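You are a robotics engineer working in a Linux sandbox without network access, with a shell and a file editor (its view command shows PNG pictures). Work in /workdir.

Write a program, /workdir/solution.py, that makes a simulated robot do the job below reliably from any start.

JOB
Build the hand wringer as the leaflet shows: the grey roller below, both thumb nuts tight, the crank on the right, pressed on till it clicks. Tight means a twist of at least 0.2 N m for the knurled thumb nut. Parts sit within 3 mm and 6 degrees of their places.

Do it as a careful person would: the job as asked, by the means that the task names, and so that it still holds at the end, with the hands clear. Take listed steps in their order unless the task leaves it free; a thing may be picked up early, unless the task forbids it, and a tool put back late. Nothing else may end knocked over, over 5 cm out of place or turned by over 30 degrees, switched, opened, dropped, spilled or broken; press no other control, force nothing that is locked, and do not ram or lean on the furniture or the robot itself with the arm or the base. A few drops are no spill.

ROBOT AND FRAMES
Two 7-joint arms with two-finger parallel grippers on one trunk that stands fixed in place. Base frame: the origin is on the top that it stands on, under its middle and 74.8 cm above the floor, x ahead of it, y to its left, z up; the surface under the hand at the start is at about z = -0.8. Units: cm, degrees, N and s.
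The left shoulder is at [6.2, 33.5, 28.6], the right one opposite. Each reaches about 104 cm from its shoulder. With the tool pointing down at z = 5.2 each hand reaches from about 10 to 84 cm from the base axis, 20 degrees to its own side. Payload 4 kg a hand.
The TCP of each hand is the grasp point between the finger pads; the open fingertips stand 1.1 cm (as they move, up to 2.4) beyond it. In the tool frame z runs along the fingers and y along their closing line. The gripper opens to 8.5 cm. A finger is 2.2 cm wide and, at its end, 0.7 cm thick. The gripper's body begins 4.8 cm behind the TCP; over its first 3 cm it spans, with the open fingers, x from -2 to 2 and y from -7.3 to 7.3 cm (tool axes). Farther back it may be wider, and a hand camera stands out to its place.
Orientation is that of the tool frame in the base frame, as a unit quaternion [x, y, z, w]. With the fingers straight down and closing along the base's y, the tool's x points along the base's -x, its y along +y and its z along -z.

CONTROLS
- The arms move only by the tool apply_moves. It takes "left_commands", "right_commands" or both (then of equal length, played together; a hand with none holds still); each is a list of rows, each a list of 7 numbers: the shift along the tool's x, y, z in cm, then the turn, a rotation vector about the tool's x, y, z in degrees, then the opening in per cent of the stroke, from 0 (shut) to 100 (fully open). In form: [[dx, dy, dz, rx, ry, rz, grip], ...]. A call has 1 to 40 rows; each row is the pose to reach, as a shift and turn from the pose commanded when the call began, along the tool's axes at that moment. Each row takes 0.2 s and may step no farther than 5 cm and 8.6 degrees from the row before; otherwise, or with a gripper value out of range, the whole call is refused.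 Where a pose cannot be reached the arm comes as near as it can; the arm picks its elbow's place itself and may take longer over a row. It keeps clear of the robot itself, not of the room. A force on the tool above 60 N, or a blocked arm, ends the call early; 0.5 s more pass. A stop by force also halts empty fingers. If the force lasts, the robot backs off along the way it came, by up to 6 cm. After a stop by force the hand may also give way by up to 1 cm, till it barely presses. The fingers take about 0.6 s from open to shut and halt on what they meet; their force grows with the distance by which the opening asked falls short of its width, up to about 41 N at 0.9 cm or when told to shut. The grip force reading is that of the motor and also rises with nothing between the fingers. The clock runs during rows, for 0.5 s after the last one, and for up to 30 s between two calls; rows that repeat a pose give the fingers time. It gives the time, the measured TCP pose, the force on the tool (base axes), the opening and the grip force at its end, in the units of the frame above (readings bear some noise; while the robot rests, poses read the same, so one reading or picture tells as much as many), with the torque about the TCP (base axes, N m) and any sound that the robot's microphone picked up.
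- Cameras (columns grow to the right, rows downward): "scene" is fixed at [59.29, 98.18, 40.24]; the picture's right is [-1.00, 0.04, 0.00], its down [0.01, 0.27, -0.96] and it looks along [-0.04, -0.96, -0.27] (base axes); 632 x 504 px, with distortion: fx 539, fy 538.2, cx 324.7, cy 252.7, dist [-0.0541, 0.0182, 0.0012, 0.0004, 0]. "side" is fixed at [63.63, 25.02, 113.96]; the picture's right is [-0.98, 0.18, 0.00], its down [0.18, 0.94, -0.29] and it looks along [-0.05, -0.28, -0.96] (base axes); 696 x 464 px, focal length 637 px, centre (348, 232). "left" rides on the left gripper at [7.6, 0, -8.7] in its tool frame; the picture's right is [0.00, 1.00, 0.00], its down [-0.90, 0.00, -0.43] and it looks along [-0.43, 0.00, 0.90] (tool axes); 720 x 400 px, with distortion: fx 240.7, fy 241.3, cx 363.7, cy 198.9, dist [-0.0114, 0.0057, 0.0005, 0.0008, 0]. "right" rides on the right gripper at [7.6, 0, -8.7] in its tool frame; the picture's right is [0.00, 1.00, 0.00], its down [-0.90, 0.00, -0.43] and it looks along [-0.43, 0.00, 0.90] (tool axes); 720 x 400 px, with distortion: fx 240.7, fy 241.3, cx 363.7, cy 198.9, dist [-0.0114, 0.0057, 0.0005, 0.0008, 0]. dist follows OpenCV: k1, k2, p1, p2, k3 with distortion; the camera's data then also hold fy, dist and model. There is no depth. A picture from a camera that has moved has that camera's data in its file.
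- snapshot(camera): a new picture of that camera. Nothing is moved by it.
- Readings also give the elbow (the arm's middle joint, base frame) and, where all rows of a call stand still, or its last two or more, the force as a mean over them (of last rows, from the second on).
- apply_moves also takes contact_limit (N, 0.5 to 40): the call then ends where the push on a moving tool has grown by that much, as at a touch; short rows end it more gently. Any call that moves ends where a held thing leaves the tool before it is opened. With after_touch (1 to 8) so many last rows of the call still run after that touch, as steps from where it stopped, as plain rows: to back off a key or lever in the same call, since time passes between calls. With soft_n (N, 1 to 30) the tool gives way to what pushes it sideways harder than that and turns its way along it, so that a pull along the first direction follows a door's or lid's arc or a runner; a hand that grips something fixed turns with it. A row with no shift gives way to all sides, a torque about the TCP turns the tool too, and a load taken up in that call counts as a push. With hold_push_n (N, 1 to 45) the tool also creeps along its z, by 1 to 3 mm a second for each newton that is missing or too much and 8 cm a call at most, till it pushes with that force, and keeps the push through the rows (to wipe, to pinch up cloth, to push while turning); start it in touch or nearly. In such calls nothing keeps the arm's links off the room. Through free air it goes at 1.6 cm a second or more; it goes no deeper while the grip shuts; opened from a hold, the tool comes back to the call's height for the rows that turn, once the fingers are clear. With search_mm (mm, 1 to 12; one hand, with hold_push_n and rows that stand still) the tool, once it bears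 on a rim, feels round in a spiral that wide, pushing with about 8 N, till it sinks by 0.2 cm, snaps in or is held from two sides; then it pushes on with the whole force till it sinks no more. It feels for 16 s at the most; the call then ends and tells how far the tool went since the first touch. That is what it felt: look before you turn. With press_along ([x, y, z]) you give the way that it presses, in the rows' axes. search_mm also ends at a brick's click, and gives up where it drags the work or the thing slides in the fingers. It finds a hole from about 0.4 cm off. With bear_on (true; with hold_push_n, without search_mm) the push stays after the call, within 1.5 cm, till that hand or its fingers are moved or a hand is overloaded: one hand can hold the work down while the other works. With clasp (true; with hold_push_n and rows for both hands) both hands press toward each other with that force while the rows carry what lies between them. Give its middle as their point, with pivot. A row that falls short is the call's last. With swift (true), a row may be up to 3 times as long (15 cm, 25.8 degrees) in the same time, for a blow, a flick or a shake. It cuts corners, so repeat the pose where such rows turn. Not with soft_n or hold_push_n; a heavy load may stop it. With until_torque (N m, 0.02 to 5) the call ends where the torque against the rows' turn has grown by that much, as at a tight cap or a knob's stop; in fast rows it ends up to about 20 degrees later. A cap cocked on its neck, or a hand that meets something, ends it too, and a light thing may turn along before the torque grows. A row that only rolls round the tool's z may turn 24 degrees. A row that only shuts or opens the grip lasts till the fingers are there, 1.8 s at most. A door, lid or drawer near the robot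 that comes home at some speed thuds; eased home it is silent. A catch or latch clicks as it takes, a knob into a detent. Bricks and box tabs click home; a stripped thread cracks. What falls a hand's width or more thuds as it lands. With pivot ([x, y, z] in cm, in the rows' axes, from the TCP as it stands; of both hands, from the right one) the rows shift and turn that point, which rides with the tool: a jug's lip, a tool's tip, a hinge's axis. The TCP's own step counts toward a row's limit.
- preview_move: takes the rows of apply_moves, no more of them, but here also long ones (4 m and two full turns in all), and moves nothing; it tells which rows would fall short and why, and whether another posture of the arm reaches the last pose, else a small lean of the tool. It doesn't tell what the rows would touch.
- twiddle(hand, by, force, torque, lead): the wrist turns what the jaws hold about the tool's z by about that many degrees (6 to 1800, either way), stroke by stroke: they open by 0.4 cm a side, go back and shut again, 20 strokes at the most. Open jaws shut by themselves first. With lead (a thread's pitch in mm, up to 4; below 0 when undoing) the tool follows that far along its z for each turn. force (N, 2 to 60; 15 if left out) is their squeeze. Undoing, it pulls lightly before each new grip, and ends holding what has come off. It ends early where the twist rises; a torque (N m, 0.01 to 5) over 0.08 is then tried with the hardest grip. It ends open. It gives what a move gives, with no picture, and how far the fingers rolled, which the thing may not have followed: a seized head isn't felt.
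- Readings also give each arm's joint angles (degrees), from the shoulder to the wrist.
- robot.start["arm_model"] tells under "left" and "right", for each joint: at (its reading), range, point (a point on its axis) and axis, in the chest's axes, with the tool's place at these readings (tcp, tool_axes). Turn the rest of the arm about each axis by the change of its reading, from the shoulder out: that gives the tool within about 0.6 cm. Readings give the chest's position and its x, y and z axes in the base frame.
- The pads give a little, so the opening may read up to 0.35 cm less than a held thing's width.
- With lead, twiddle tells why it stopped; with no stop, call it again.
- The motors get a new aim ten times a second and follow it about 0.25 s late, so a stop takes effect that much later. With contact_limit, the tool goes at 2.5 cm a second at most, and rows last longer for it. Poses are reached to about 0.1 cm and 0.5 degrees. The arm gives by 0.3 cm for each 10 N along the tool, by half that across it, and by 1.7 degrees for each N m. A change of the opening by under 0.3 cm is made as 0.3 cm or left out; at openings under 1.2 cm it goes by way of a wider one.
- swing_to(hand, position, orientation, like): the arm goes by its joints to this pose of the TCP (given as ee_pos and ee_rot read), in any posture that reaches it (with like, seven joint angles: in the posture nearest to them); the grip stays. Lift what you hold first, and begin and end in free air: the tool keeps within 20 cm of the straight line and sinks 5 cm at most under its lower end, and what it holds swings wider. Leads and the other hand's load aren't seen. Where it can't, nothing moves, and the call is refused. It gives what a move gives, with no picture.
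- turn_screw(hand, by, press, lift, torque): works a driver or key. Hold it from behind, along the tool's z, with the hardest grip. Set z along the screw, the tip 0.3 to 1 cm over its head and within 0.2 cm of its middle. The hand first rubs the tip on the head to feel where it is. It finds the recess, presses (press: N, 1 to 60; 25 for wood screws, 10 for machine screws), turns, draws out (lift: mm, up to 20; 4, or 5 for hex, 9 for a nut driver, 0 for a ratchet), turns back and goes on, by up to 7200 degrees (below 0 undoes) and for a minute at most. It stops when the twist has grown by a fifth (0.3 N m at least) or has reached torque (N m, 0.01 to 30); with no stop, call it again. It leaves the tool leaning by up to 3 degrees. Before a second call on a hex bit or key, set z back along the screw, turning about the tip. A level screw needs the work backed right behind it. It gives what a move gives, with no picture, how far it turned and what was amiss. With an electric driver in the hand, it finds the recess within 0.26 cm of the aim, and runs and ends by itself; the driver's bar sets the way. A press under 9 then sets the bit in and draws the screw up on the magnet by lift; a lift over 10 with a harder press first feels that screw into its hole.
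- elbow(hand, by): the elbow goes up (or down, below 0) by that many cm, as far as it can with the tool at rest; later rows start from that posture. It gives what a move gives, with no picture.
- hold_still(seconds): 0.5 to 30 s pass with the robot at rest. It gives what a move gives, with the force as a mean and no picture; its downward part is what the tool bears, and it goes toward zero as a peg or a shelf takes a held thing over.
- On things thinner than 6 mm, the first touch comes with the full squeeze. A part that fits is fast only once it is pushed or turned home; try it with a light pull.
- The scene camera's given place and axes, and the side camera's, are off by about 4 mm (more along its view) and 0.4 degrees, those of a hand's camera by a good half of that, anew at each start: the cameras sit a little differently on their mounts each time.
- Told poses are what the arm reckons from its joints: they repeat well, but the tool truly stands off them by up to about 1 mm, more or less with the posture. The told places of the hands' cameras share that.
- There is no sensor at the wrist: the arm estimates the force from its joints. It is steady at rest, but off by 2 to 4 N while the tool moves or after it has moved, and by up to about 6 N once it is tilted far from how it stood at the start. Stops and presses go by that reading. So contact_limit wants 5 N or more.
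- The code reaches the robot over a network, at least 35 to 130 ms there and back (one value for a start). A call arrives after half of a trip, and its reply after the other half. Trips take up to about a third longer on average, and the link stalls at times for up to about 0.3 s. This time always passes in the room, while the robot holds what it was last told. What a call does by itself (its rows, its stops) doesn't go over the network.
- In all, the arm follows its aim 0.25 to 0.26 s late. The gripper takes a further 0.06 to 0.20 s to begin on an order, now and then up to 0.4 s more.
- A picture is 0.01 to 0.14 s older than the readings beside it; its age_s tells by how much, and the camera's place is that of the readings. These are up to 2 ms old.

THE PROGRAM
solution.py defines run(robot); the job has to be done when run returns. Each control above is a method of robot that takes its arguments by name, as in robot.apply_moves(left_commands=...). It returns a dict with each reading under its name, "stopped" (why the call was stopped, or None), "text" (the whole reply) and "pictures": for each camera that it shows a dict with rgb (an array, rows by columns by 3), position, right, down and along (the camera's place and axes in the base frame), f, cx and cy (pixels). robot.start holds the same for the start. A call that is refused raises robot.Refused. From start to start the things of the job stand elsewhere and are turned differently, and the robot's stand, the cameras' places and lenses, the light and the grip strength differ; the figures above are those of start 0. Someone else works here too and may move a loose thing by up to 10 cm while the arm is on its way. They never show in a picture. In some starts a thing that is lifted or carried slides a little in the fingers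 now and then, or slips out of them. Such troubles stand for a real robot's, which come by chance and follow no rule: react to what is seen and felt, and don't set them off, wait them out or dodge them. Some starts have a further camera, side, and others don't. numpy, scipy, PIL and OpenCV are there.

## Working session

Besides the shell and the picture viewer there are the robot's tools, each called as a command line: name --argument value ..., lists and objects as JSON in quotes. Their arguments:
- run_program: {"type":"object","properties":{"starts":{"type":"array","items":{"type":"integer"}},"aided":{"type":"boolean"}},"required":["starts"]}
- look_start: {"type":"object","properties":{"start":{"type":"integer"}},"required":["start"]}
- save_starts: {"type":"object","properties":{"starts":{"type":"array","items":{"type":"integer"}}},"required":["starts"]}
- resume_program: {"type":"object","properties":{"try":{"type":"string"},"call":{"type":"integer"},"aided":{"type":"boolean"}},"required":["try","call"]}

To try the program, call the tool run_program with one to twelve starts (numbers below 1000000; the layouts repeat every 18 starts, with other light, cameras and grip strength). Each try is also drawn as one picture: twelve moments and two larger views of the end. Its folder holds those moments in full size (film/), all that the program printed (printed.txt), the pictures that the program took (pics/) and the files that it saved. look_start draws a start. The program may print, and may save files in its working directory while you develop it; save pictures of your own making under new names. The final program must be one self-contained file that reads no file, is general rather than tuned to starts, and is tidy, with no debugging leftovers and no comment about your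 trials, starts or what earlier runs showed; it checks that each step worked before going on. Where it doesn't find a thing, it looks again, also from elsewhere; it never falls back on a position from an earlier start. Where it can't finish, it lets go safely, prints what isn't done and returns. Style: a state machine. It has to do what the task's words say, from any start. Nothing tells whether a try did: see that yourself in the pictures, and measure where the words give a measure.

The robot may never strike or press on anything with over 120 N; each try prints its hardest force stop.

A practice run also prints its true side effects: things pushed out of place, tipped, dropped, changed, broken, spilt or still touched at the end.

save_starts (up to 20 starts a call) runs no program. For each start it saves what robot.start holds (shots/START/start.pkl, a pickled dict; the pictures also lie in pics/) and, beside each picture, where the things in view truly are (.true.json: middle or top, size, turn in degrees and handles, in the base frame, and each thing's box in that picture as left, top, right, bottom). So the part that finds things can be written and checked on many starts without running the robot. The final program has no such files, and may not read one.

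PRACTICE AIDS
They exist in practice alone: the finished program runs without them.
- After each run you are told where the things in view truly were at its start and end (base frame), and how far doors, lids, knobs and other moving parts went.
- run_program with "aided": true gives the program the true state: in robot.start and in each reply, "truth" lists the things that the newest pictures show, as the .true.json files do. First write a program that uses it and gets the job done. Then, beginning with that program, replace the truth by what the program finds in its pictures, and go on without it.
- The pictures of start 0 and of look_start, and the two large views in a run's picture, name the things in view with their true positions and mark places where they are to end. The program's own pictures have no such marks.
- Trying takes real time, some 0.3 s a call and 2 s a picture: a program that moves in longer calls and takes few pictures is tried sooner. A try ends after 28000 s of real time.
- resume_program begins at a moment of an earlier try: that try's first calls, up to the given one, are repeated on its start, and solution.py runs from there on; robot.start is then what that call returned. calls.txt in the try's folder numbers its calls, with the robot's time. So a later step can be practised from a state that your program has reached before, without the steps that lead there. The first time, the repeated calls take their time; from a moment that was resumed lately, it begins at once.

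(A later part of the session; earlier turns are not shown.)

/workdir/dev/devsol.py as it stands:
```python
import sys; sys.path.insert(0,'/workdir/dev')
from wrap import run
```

run_program --starts '[5]'

```text
start 5: the program ran to its end; ended at 747 s after 240 calls; force stops 0; side effects: none; picture: runs/033_start5/film.png
truly, at the start (base frame, cm): bearing liner middle [67.2, 1.1, 5.0], turned 87.0 degrees; pressure block middle [60.7, -10.6, 3.4], turned 38.0 degrees; wringer spring middle [28.8, 11.2, 2.0], turned -90.0 degrees; bearing liner middle [69.3, -14.8, 5.0], turned -137.0 degrees; pressure block middle [27.8, -0.7, 3.4], turned 151.0 degrees; wringer spring middle [15.6, 11.4, 2.0], turned -177.0 degrees; grey roller middle [71.9, -8.9, 2.9], turned 55.0 degrees; yellow roller middle [34.0, 17.2, 2.9], turned 55.0 degrees; top bar middle [67.2, -34.5, 2.1], turned -127.0 degrees; knurled thumb nut middle [61.7, 3.2, 1.7], turned -46.0 degrees; knurled thumb nut middle [52.1, 5.6, 1.7], turned 79.0 degrees; wringer crank middle [16.7, 2.2, 2.0], turned -75.0 degrees; hand wringer leaflet middle [34.4, -30.4, 13.2], turned 142.0 degrees; wringer frame middle [44.9, -6.7, 8.7], turned 145.0 degrees; wringer board middle [47.2, -3.4, 1.5], turned 145.0 degrees
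truly, at the end (base frame, cm): bearing liner middle [37.2, -1.4, 7.2], turned -35.0 degrees; pressure block middle [37.3, -1.4, 11.9], turned -35.0 degrees; wringer spring middle [37.3, -1.2, 13.7], turned 164.0 degrees; bearing liner middle [52.8, -12.3, 7.2], turned -35.0 degrees; pressure block middle [52.9, -12.2, 11.9], turned -35.0 degrees; wringer spring middle [52.9, -12.2, 13.7], turned 4.0 degrees; grey roller middle [45.1, -6.8, 4.9], turned -125.0 degrees; yellow roller middle [44.3, -6.3, 8.8], turned 55.0 degrees; top bar middle [45.0, -6.7, 16.1], turned -35.0 degrees; knurled thumb nut middle [51.7, -13.8, 16.6], turned 23.0 degrees; knurled thumb nut middle [38.3, 0.3, 16.6], turned 2.0 degrees; wringer crank middle [32.1, -1.1, 8.8], turned -125.0 degrees; hand wringer leaflet middle [34.4, -30.4, 13.2], turned 142.0 degrees
The wringer is built.
```

View /workdir/runs/033_start5/film.png

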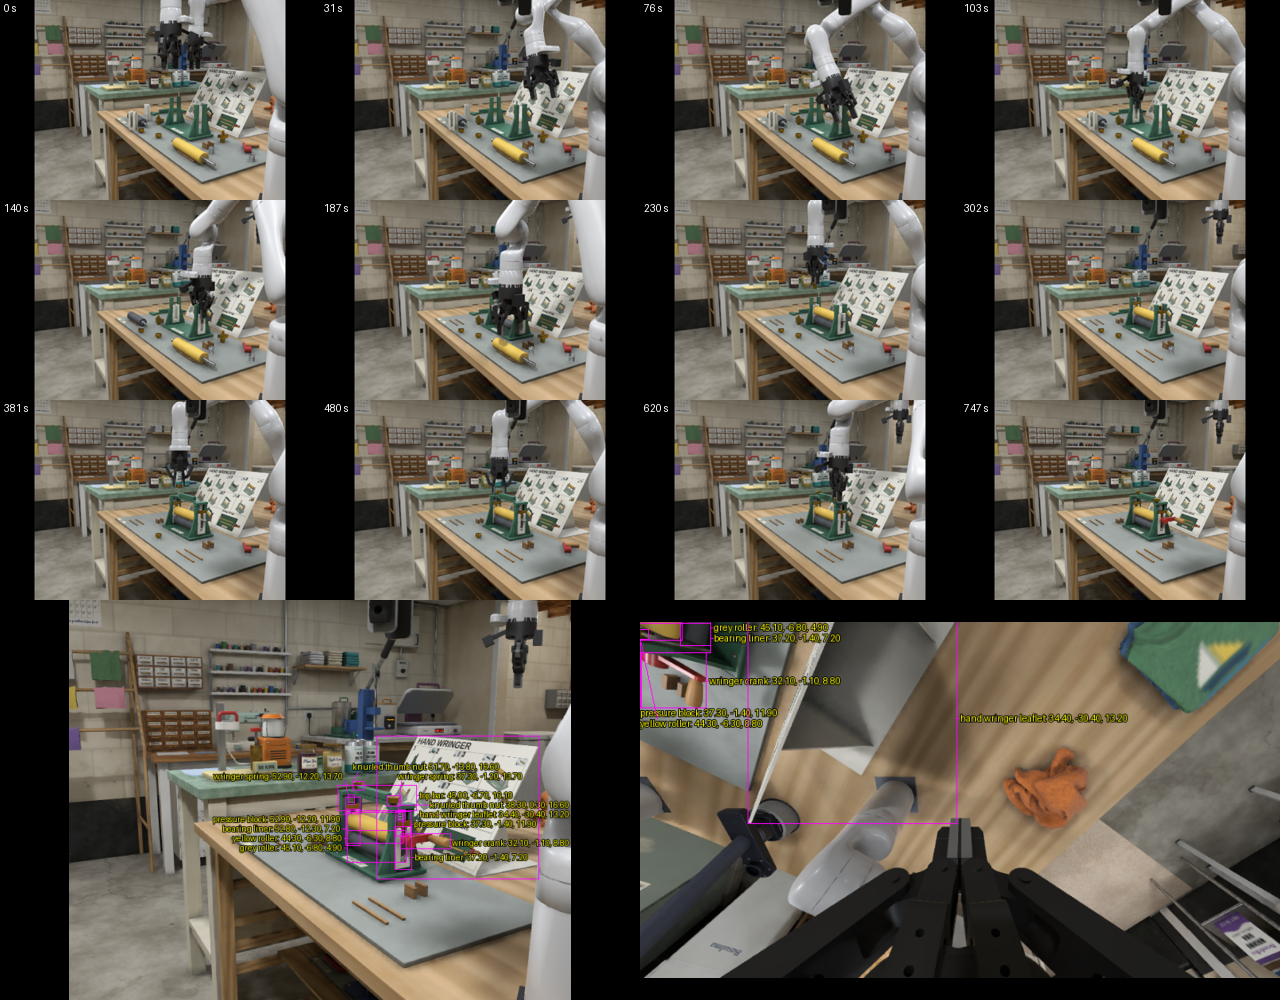

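```bash
cd /workdir && cp solution.py dev/v1_solution.py && cp dev/devsol.py solution.py
```

```text
(no output)
```

run_program --starts '[5,6,7,12,14]' --aided true

```text
start 5: the program ran to its end; ended at 718 s after 246 calls; force stops 0; side effects: none; picture: runs/034_start5/film.png
truly, at the start (base frame, cm): bearing liner middle [67.2, 1.1, 5.0], turned 87.0 degrees; pressure block middle [60.7, -10.6, 3.4], turned 38.0 degrees; wringer spring middle [28.8, 11.2, 2.0], turned -90.0 degrees; bearing liner middle [69.3, -14.8, 5.0], turned -137.0 degrees; pressure block middle [27.8, -0.7, 3.4], turned 151.0 degrees; wringer spring middle [15.6, 11.4, 2.0], turned -177.0 degrees; grey roller middle [71.9, -8.9, 2.9], turned 55.0 degrees; yellow roller middle [34.0, 17.2, 2.9], turned 55.0 degrees; top bar middle [67.2, -34.5, 2.1], turned -127.0 degrees; knurled thumb nut middle [61.7, 3.2, 1.7], turned -46.0 degrees; knurled thumb nut middle [52.1, 5.6, 1.7], turned 79.0 degrees; wringer crank middle [16.7, 2.2, 2.0], turned -75.0 degrees; hand wringer leaflet middle [34.4, -30.4, 13.2], turned 142.0 degrees; wringer frame middle [44.9, -6.7, 8.7], turned 145.0 degrees; wringer board middle [47.2, -3.4, 1.5], turned 145.0 degrees
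truly, at the end (base frame, cm): bearing liner middle [37.2, -1.4, 7.2], turned -35.0 degrees; pressure block middle [37.2, -1.3, 12.0], turned -35.0 degrees; wringer spring middle [37.2, -1.2, 13.7], turned 165.0 degrees; bearing liner middle [52.8, -12.2, 7.2], turned 145.0 degrees; pressure block middle [52.9, -12.2, 11.9], turned 145.0 degrees; wringer spring middle [52.9, -12.1, 13.7], turned 154.0 degrees; grey roller middle [45.1, -6.8, 4.9], turned -125.0 degrees; yellow roller middle [44.2, -6.3, 8.8], turned 55.0 degrees; top bar middle [45.0, -6.8, 16.1], turned -35.0 degrees; knurled thumb nut middle [51.7, -13.8, 16.6], turned 23.0 degrees; knurled thumb nut middle [38.3, 0.3, 16.6], turned 0.0 degrees; wringer crank middle [32.1, -1.1, 8.8], turned -125.0 degrees; hand wringer leaflet middle [34.4, -30.4, 13.2], turned 142.0 degrees
The wringer is built.

start 6: the program ran to its end; ended at 483 s after 210 calls; force stops 0; side effects: none; picture: runs/034_start6/film.png
truly, at the start (base frame, cm): bearing liner middle [77.9, -27.0, 0.9], turned 41.0 degrees; pressure block middle [49.0, 9.2, 2.6], turned 50.0 degrees; wringer spring middle [24.2, 9.1, 1.2], turned 144.0 degrees; bearing liner middle [82.1, -22.0, 0.9], turned 48.0 degrees; pressure block middle [20.5, 21.8, 2.6], turned -122.0 degrees; wringer spring middle [24.8, 3.5, 1.2], turned 153.0 degrees; grey roller middle [69.5, -5.6, 2.1], turned 52.0 degrees; yellow roller middle [33.0, 22.5, 2.1], turned 52.0 degrees; top bar middle [62.3, -30.5, 1.3], turned 16.0 degrees; knurled thumb nut middle [59.8, 12.0, 0.4], turned -37.0 degrees; knurled thumb nut middle [48.2, 15.6, 0.9], turned 172.0 degrees; wringer crank middle [15.8, 16.0, 1.2], turned 69.0 degrees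; wringer frame middle [42.6, -1.9, 7.9], turned 142.0 degrees; hand wringer leaflet middle [25.1, -23.5, 12.5], turned 144.0 degrees; wringer board middle [45.1, 1.2, 0.7], turned 142.0 degrees
truly, at the end (base frame, cm): bearing liner middle [50.3, -7.7, 6.4], turned -37.0 degrees; pressure block middle [56.6, -2.1, 1.2], turned 17.0 degrees; wringer spring middle [24.2, 9.1, 1.2], turned 144.0 degrees; bearing liner middle [35.1, 3.9, 6.4], turned -37.0 degrees; pressure block middle [50.2, -7.7, 11.2], turned 143.0 degrees; wringer spring middle [24.8, 3.5, 1.2], turned 153.0 degrees; grey roller middle [42.6, -2.0, 4.1], turned -127.0 degrees; yellow roller middle [41.8, -1.2, 8.1], turned 52.0 degrees; top bar middle [62.3, -30.5, 1.3], turned 16.0 degrees; knurled thumb nut middle [59.8, 12.0, 0.4], turned -37.0 degrees; knurled thumb nut middle [48.2, 15.6, 0.9], turned 172.0 degrees; wringer crank middle [15.8, 16.0, 1.2], turned 69.0 degrees; hand wringer leaflet middle [25.1, -23.5, 12.5], turned 144.0 degrees
truly, parts that move: jar sealer head slides from 0 (shut) to 36 (open) mm: 0.2 at the start, 0.2 to 0.2 on the way, 0.2 at the end
right liner: it touched something over its seat
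left pressure block: it slipped out of the fingers
right pressure block: the left arm fell short by 6.2 cm: stopped in row 12 (left hand): the held thing left the tool; the commanded pose is now the measured one
right pressure block: no hand can take it as it lies
right pressure block: no hand can take it as it lies
right pressure block: no hand can take it as it lies
right pressure block: no hand can take it as it lies
right pressure block: no hand can take it as it lies
right pressure block: no hand can take it as it lies
right pressure block: no hand can take it as it lies
right pressure block: no hand can take it as it lies
right pressure block: no hand can take it as it lies
right pressure block: no hand can take it as it lies
right pressure block: no hand can take it as it lies
Not done: right pressure block, left spring, right spring, top bar, left thumb nut, right thumb nut, crank

start 7: the program ran to its end; ended at 1176 s after 465 calls; force stops 0; side effects: none; picture: runs/034_start7/film.png
truly, at the start (base frame, cm): bearing liner middle [62.1, 32.4, 4.7], turned 72.0 degrees; pressure block middle [90.0, 20.9, 3.1], turned 147.0 degrees; wringer spring middle [38.2, 3.1, 1.7], turned 19.0 degrees; bearing liner middle [71.8, 21.2, 4.7], turned 75.0 degrees; pressure block middle [19.7, 5.1, 3.1], turned 138.0 degrees; wringer spring middle [23.7, 22.1, 1.7], turned -159.0 degrees; grey roller middle [78.0, 26.6, 2.6], turned 89.0 degrees; yellow roller middle [32.0, 27.5, 2.6], turned 89.0 degrees; top bar middle [83.3, 1.8, 1.8], turned -91.0 degrees; knurled thumb nut middle [69.3, 33.0, 1.5], turned 78.0 degrees; knurled thumb nut middle [54.2, 26.7, 1.5], turned 130.0 degrees; wringer crank middle [27.5, 13.0, 1.7], turned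 -60.0 degrees; hand wringer leaflet middle [46.3, -11.1, 13.0], turned 178.0 degrees; wringer frame middle [54.2, 13.6, 8.4], turned 179.0 degrees; wringer board middle [54.3, 17.6, 1.2], turned 179.0 degrees
truly, at the end (base frame, cm): bearing liner middle [44.6, 13.9, 6.9], turned 179.0 degrees; pressure block middle [44.7, 13.8, 11.7], turned 179.0 degrees; wringer spring middle [44.7, 13.8, 13.4], turned 65.0 degrees; bearing liner middle [63.7, 13.4, 6.9], turned 179.0 degrees; pressure block middle [63.7, 13.5, 11.7], turned 179.0 degrees; wringer spring middle [63.7, 13.5, 13.4], turned -40.0 degrees; grey roller middle [54.2, 13.6, 4.6], turned 89.0 degrees; yellow roller middle [53.2, 13.7, 8.6], turned 89.0 degrees; top bar middle [54.1, 13.7, 15.8], turned 178.0 degrees; knurled thumb nut middle [63.6, 11.5, 16.3], turned -179.0 degrees; knurled thumb nut middle [44.7, 15.8, 16.3], turned 97.0 degrees; wringer crank middle [83.7, 27.6, 2.1], turned -93.0 degrees
right liner: no hand can take it as it lies
right liner: no hand can take it as it lies
right liner: no hand can take it as it lies
right liner: no hand can take it as it lies
right liner: no hand can take it as it lies
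right liner: no hand can take it as it lies
right liner: no hand can take it as it lies
right liner: no hand can take it as it lies
right liner: no hand can take it as it lies
right liner: no hand can take it as it lies
top bar: the fingers did not close on it as expected
crank: no hand can back the frame up
crank: no hand can back the frame up
crank: no hand can back the frame up
crank: no hand can back the frame up
crank: no hand can back the frame up
crank: no hand can back the frame up
crank: no hand can back the frame up
crank: no hand can back the frame up
crank: no hand can back the frame up
crank: no hand can back the frame up
crank: no hand can back the frame up
crank: no hand can back the frame up
Not done: crank

start 12: the program ran to its end; ended at 768 s after 294 calls; force stops 0; side effects: none; picture: runs/034_start12/film.png
truly, at the start (base frame, cm): bearing liner middle [90.9, 21.9, 1.0], turned 2.0 degrees; pressure block middle [64.3, 41.3, 1.6], turned -16.0 degrees; wringer spring middle [33.3, 22.2, 1.9], turned 89.0 degrees; bearing liner middle [75.4, 24.8, 4.9], turned 3.0 degrees; pressure block middle [18.4, 10.8, 3.3], turned -104.0 degrees; wringer spring middle [32.4, 17.4, 1.9], turned -143.0 degrees; grey roller middle [72.8, 32.2, 2.8], turned 89.0 degrees; yellow roller middle [26.7, 32.6, 2.8], turned 89.0 degrees; top bar middle [78.9, 14.4, 2.0], turned 7.0 degrees; knurled thumb nut middle [52.0, 34.2, 1.6], turned -80.0 degrees; knurled thumb nut middle [43.9, 32.0, 1.6], turned -152.0 degrees; wringer crank middle [18.3, 23.7, 1.9], turned 115.0 degrees; hand wringer leaflet middle [54.6, -8.5, 13.1], turned -170.0 degrees; wringer frame middle [49.1, 19.0, 8.6], turned 179.0 degrees; wringer board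 middle [49.2, 23.0, 1.4], turned 179.0 degrees
truly, at the end (base frame, cm): bearing liner middle [39.7, 19.0, 7.0], turned 0.0 degrees; pressure block middle [39.8, 19.1, 11.8], turned 180.0 degrees; wringer spring middle [39.8, 19.2, 13.6], turned 163.0 degrees; bearing liner middle [58.7, 18.9, 7.0], turned 0.0 degrees; pressure block middle [58.8, 18.9, 11.8], turned 0.0 degrees; wringer spring middle [58.8, 19.1, 13.6], turned 68.0 degrees; grey roller middle [49.3, 19.0, 4.7], turned 90.0 degrees; yellow roller middle [48.2, 18.9, 8.7], turned 90.0 degrees; top bar middle [49.3, 19.0, 16.0], turned -1.0 degrees; knurled thumb nut middle [39.7, 21.0, 16.4], turned -25.0 degrees; knurled thumb nut middle [58.7, 16.9, 16.4], turned -98.0 degrees; wringer crank middle [78.3, 32.8, 1.9], turned -60.0 degrees
crank: the left arm fell short by 6.3 cm: stopped in row 26 (left hand): the held thing left the tool; the commanded pose is now the measured one
crank: no hand can back the frame up
crank: no hand can back the frame up
crank: no hand can back the frame up
crank: no hand can back the frame up
crank: no hand can back the frame up
crank: no hand can back the frame up
crank: no hand can back the frame up
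crank: no hand can back the frame up
crank: no hand can back the frame up
crank: no hand can back the frame up
crank: no hand can back the frame up
Not done: crank

start 14: the program ran to its end; ended at 485 s after 208 calls; force stops 0; side effects: none; picture: runs/034_start14/film.png
truly, at the start (base frame, cm): bearing liner middle [53.9, -17.1, 4.9], turned 85.0 degrees; pressure block middle [66.0, 4.9, 3.3], turned -115.0 degrees; wringer spring middle [41.9, 46.7, 0.8], turned -97.0 degrees; bearing liner middle [56.6, -28.9, 1.6], turned -166.0 degrees; pressure block middle [49.8, 48.9, 3.3], turned -103.0 degrees; wringer spring middle [45.6, 42.1, 1.9], turned -101.0 degrees; grey roller middle [64.6, -9.5, 2.8], turned -5.0 degrees; yellow roller middle [68.9, 36.3, 2.8], turned -5.0 degrees; top bar middle [45.4, -18.7, 2.0], turned -93.0 degrees; knurled thumb nut middle [74.5, 10.7, 0.9], turned 92.0 degrees; knurled thumb nut middle [67.8, 14.0, 1.6], turned -95.0 degrees; wringer crank middle [58.4, 48.3, 1.9], turned 3.0 degrees; hand wringer leaflet middle [26.7, 12.6, 13.2], turned 85.0 degrees; wringer frame middle [53.4, 15.1, 8.6], turned 85.0 degrees; canning lid middle [28.0, -52.3, 21.0], turned 165.0 degrees; new plum jam jar middle [28.0, -52.3, 15.5], turned 165.0 degrees
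truly, at the end (base frame, cm): bearing liner middle [52.6, 5.6, 7.1], turned -95.0 degrees; pressure block middle [65.9, 4.1, 1.9], turned 179.0 degrees; wringer spring middle [41.9, 46.7, 0.8], turned -97.0 degrees; bearing liner middle [54.3, 24.6, 7.1], turned 85.0 degrees; pressure block middle [52.6, 5.7, 11.9], turned -95.0 degrees; wringer spring middle [45.6, 42.1, 1.9], turned -101.0 degrees; grey roller middle [53.5, 15.2, 4.8], turned -5.0 degrees; yellow roller middle [53.5, 16.2, 8.8], turned -5.0 degrees; top bar middle [45.4, -18.7, 2.0], turned -93.0 degrees; knurled thumb nut middle [74.5, 10.7, 0.9], turned 92.0 degrees; knurled thumb nut middle [67.9, 14.0, 1.6], turned -95.0 degrees; wringer crank middle [58.4, 48.3, 1.9], turned 3.0 degrees; canning lid middle [18.0, -51.3, 21.0], turned 165.0 degrees; canning lid middle [28.0, -52.3, 21.0], turned 165.0 degrees; new apple sauce jar middle [18.0, -51.3, 15.5], turned 165.0 degrees; new plum jam jar middle [28.0, -52.3, 15.5], turned 165.0 degrees
truly, parts that move: jar sealer head slides from 0 (shut) to 36 (open) mm: 0.2 at the start, 0.2 to 0.2 on the way, 0.2 at the end
right liner: the right arm fell short by 9.9 cm: stopped in row 5 (right hand): the held thing left the tool; the commanded pose is now the measured one
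left pressure block: the left arm fell short by 7.6 cm: stopped in row 11 (left hand): the held thing left the tool; the commanded pose is now the measured one
right pressure block: no hand can take it as it lies
right pressure block: no hand can take it as it lies
right pressure block: no hand can take it as it lies
right pressure block: no hand can take it as it lies
right pressure block: no hand can take it as it lies
right pressure block: no hand can take it as it lies
right pressure block: no hand can take it as it lies
right pressure block: no hand can take it as it lies
right pressure block: no hand can take it as it lies
right pressure block: no hand can take it as it lies
right pressure block: no hand can take it as it lies
right pressure block: no hand can take it as it lies
Not done: right pressure block, left spring, right spring, top bar, left thumb nut, right thumb nut, crank
```

```bash
cd /workdir; python3 dev/sum.py 34
```

```text
034_start5 L5 t=709 cpu=49 insp@18 insp@22 |lLin insp@39 |rLin |gRol |yRol |lpBlo feel@96 |rpBlo |lSpr |rSpr |tBar feel@152 |ltNut feel@168 |rtNut feel@198 |Cra <snap@237> [The wringer is built.]
034_start6 L6 t=479 cpu=126 insp@18 |lLin(park) |lLin insp@47 |rLin(park) |rLin [it touched something over its seat] reco@72 repl@73 |gRol |yRol |lpBlo [it slipped out of the fingers] reco@113 insp@115 |lpBlo feel@129 |rpBlo(park) [the left arm fell short by 6.2 cm: stopped in row 12 (left hand): the ] reco@141 insp@143 [no hand can take it as it lies] reco@147 insp@149 [no hand can take it as it lies] reco@153 insp@155 [no hand can take it as it lies] reco@159 insp@161 [no hand can take it as it lies] reco@165 insp@167 [no hand can take it as it lies] reco@171 insp@173 [no hand can take it as it lies] reco@177 insp@179 [no hand can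 take it as it lies] reco@183 insp@185 [no hand can take it as it lies] reco@189 insp@191 [no hand can take it as it lies] reco@195 insp@197 [no hand can take it as it lies] reco@201 insp@203 [no hand can take it as it lies] give@207 [right pressure block, left spring, right spring, top 
034_start7 L7 t=1171 cpu=236 insp@18 insp@22 |lLin [no hand can take it as it lies] reco@40 insp@42 [no hand can take it as it lies] reco@46 insp@48 [no hand can take it as it lies] reco@60 insp@62 [no hand can take it as it lies] reco@66 insp@68 [no hand can take it as it lies] reco@72 insp@74 [no hand can take it as it lies] reco@78 insp@80 [no hand can take it as it lies] reco@92 insp@94 [no hand can take it as it lies] reco@98 insp@100 [no hand can take it as it lies] reco@104 insp@106 [no hand can take it as it lies] reco@110 insp@112 surv@124 insp@141 insp@146 insp@150 insp@154 |rLin |gRol |yRol |lpBlo |rpBlo(park) insp@222 |rpBlo(park) insp@237 |rpBlo(park) |rpBlo |lSpr |rSpr(park) insp@280 surv@292 |rSpr |tBar(park) |tBar [the fingers did not close on it as expected] reco@338 insp@341 |tBar |ltNut feel@369 |rtNut feel@399 |Cra [no hand can back the frame up] reco@424 repl@425 [no hand can back the frame up] 
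034_start12 L12 t=763 cpu=63 |lLin |rLin(park)x2 |rLin |gRol |yRol |lpBlo |rpBlo repl@113 |lSpr |rSpr insp@148 |tBar |ltNut feel@177 |rtNut feel@206 |Cra [the left arm fell short by 6.3 cm: stopped in row 26 (left hand): the ] reco@230 insp@232 |Cra(park) |Cra [no hand can back the frame up] reco@256 repl@257 [no hand can back the frame up] reco@259 repl@260 [no hand can back the frame up] reco@262 repl@263 [no hand can back the frame up] reco@265 repl@266 [no hand can back the frame up] reco@268 repl@269 [no hand can back the frame up] reco@271 repl@272 [no hand can back the frame up] reco@274 repl@275 [no hand can back the frame up] reco@277 repl@278 [no hand can back the frame up] reco@280 repl@281 [no hand can back the frame up] reco@283 repl@284 [no hand can back the frame up] give@286 [crank]
034_start14 L14 t=480 cpu=135 insp@18 insp@22 insp@27 |lLin insp@45 sw |rLin(park) [the right arm fell short by 9.9 cm: stopped in row 5 (right hand): the] reco@57 insp@59 |rLin(park) |rLin |gRol |yRol |lpBlo <thud@120> [the left arm fell short by 7.6 cm: stopped in row 11 (left hand): the ] reco@120 insp@122 |lpBlo [no hand can take it as it lies] reco@139 insp@141 [no hand can take it as it lies] reco@145 insp@147 [no hand can take it as it lies] reco@151 insp@153 [no hand can take it as it lies] reco@157 insp@159 [no hand can take it as it lies] reco@163 insp@165 [no hand can take it as it lies] reco@169 insp@171 [no hand can take it as it lies] reco@175 insp@177 [no hand can take it as it lies] reco@181 insp@183 [no hand can take it as it lies] reco@187 insp@189 [no hand can take it as it lies] reco@193 insp@195 [no hand can take it as it lies] reco@199 insp@201 [no hand can take it as it lies] give@205 [right pr
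```

```bash
cd /workdir && wc -l src/*.py && python3 dev/sum.py 34 | cut -c1-220 | head -150
```

```text
    93 src/00_head.py
   163 src/10_kin.py
   114 src/20_shapes.py
    92 src/25_parts.py
   149 src/30_view.py
   202 src/35_fit.py
   103 src/38_search.py
   150 src/40_scene.py
   188 src/50_arms.py
   200 src/55_plan.py
    80 src/58_scout.py
   513 src/60_builder.py
  2047 total
034_start5 L5 t=709 cpu=49 insp@18 insp@22 |lLin insp@39 |rLin |gRol |yRol |lpBlo feel@96 |rpBlo |lSpr |rSpr |tBar feel@152 |ltNut feel@168 |rtNut feel@198 |Cra <snap@237> [The wringer is built.]
034_start6 L6 t=479 cpu=126 insp@18 |lLin(park) |lLin insp@47 |rLin(park) |rLin [it touched something over its seat] reco@72 repl@73 |gRol |yRol |lpBlo [it slipped out of the fingers] reco@113 insp@115 |lpBlo feel@129 |r
034_start7 L7 t=1171 cpu=236 insp@18 insp@22 |lLin [no hand can take it as it lies] reco@40 insp@42 [no hand can take it as it lies] reco@46 insp@48 [no hand can take it as it lies] reco@60 insp@62 [no hand can take it a
034_start12 L12 t=763 cpu=63 |lLin |rLin(park)x2 |rLin |gRol |yRol |lpBlo |rpBlo repl@113 |lSpr |rSpr insp@148 |tBar |ltNut feel@177 |rtNut feel@206 |Cra [the left arm fell short by 6.3 cm: stopped in row 26 (left hand):
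034_start14 L14 t=480 cpu=135 insp@18 insp@22 insp@27 |lLin insp@45 sw |rLin(park) [the right arm fell short by 9.9 cm: stopped in row 5 (right hand): the] reco@57 insp@59 |rLin(park) |rLin |gRol |yRol |lpBlo <thud@120> 
```

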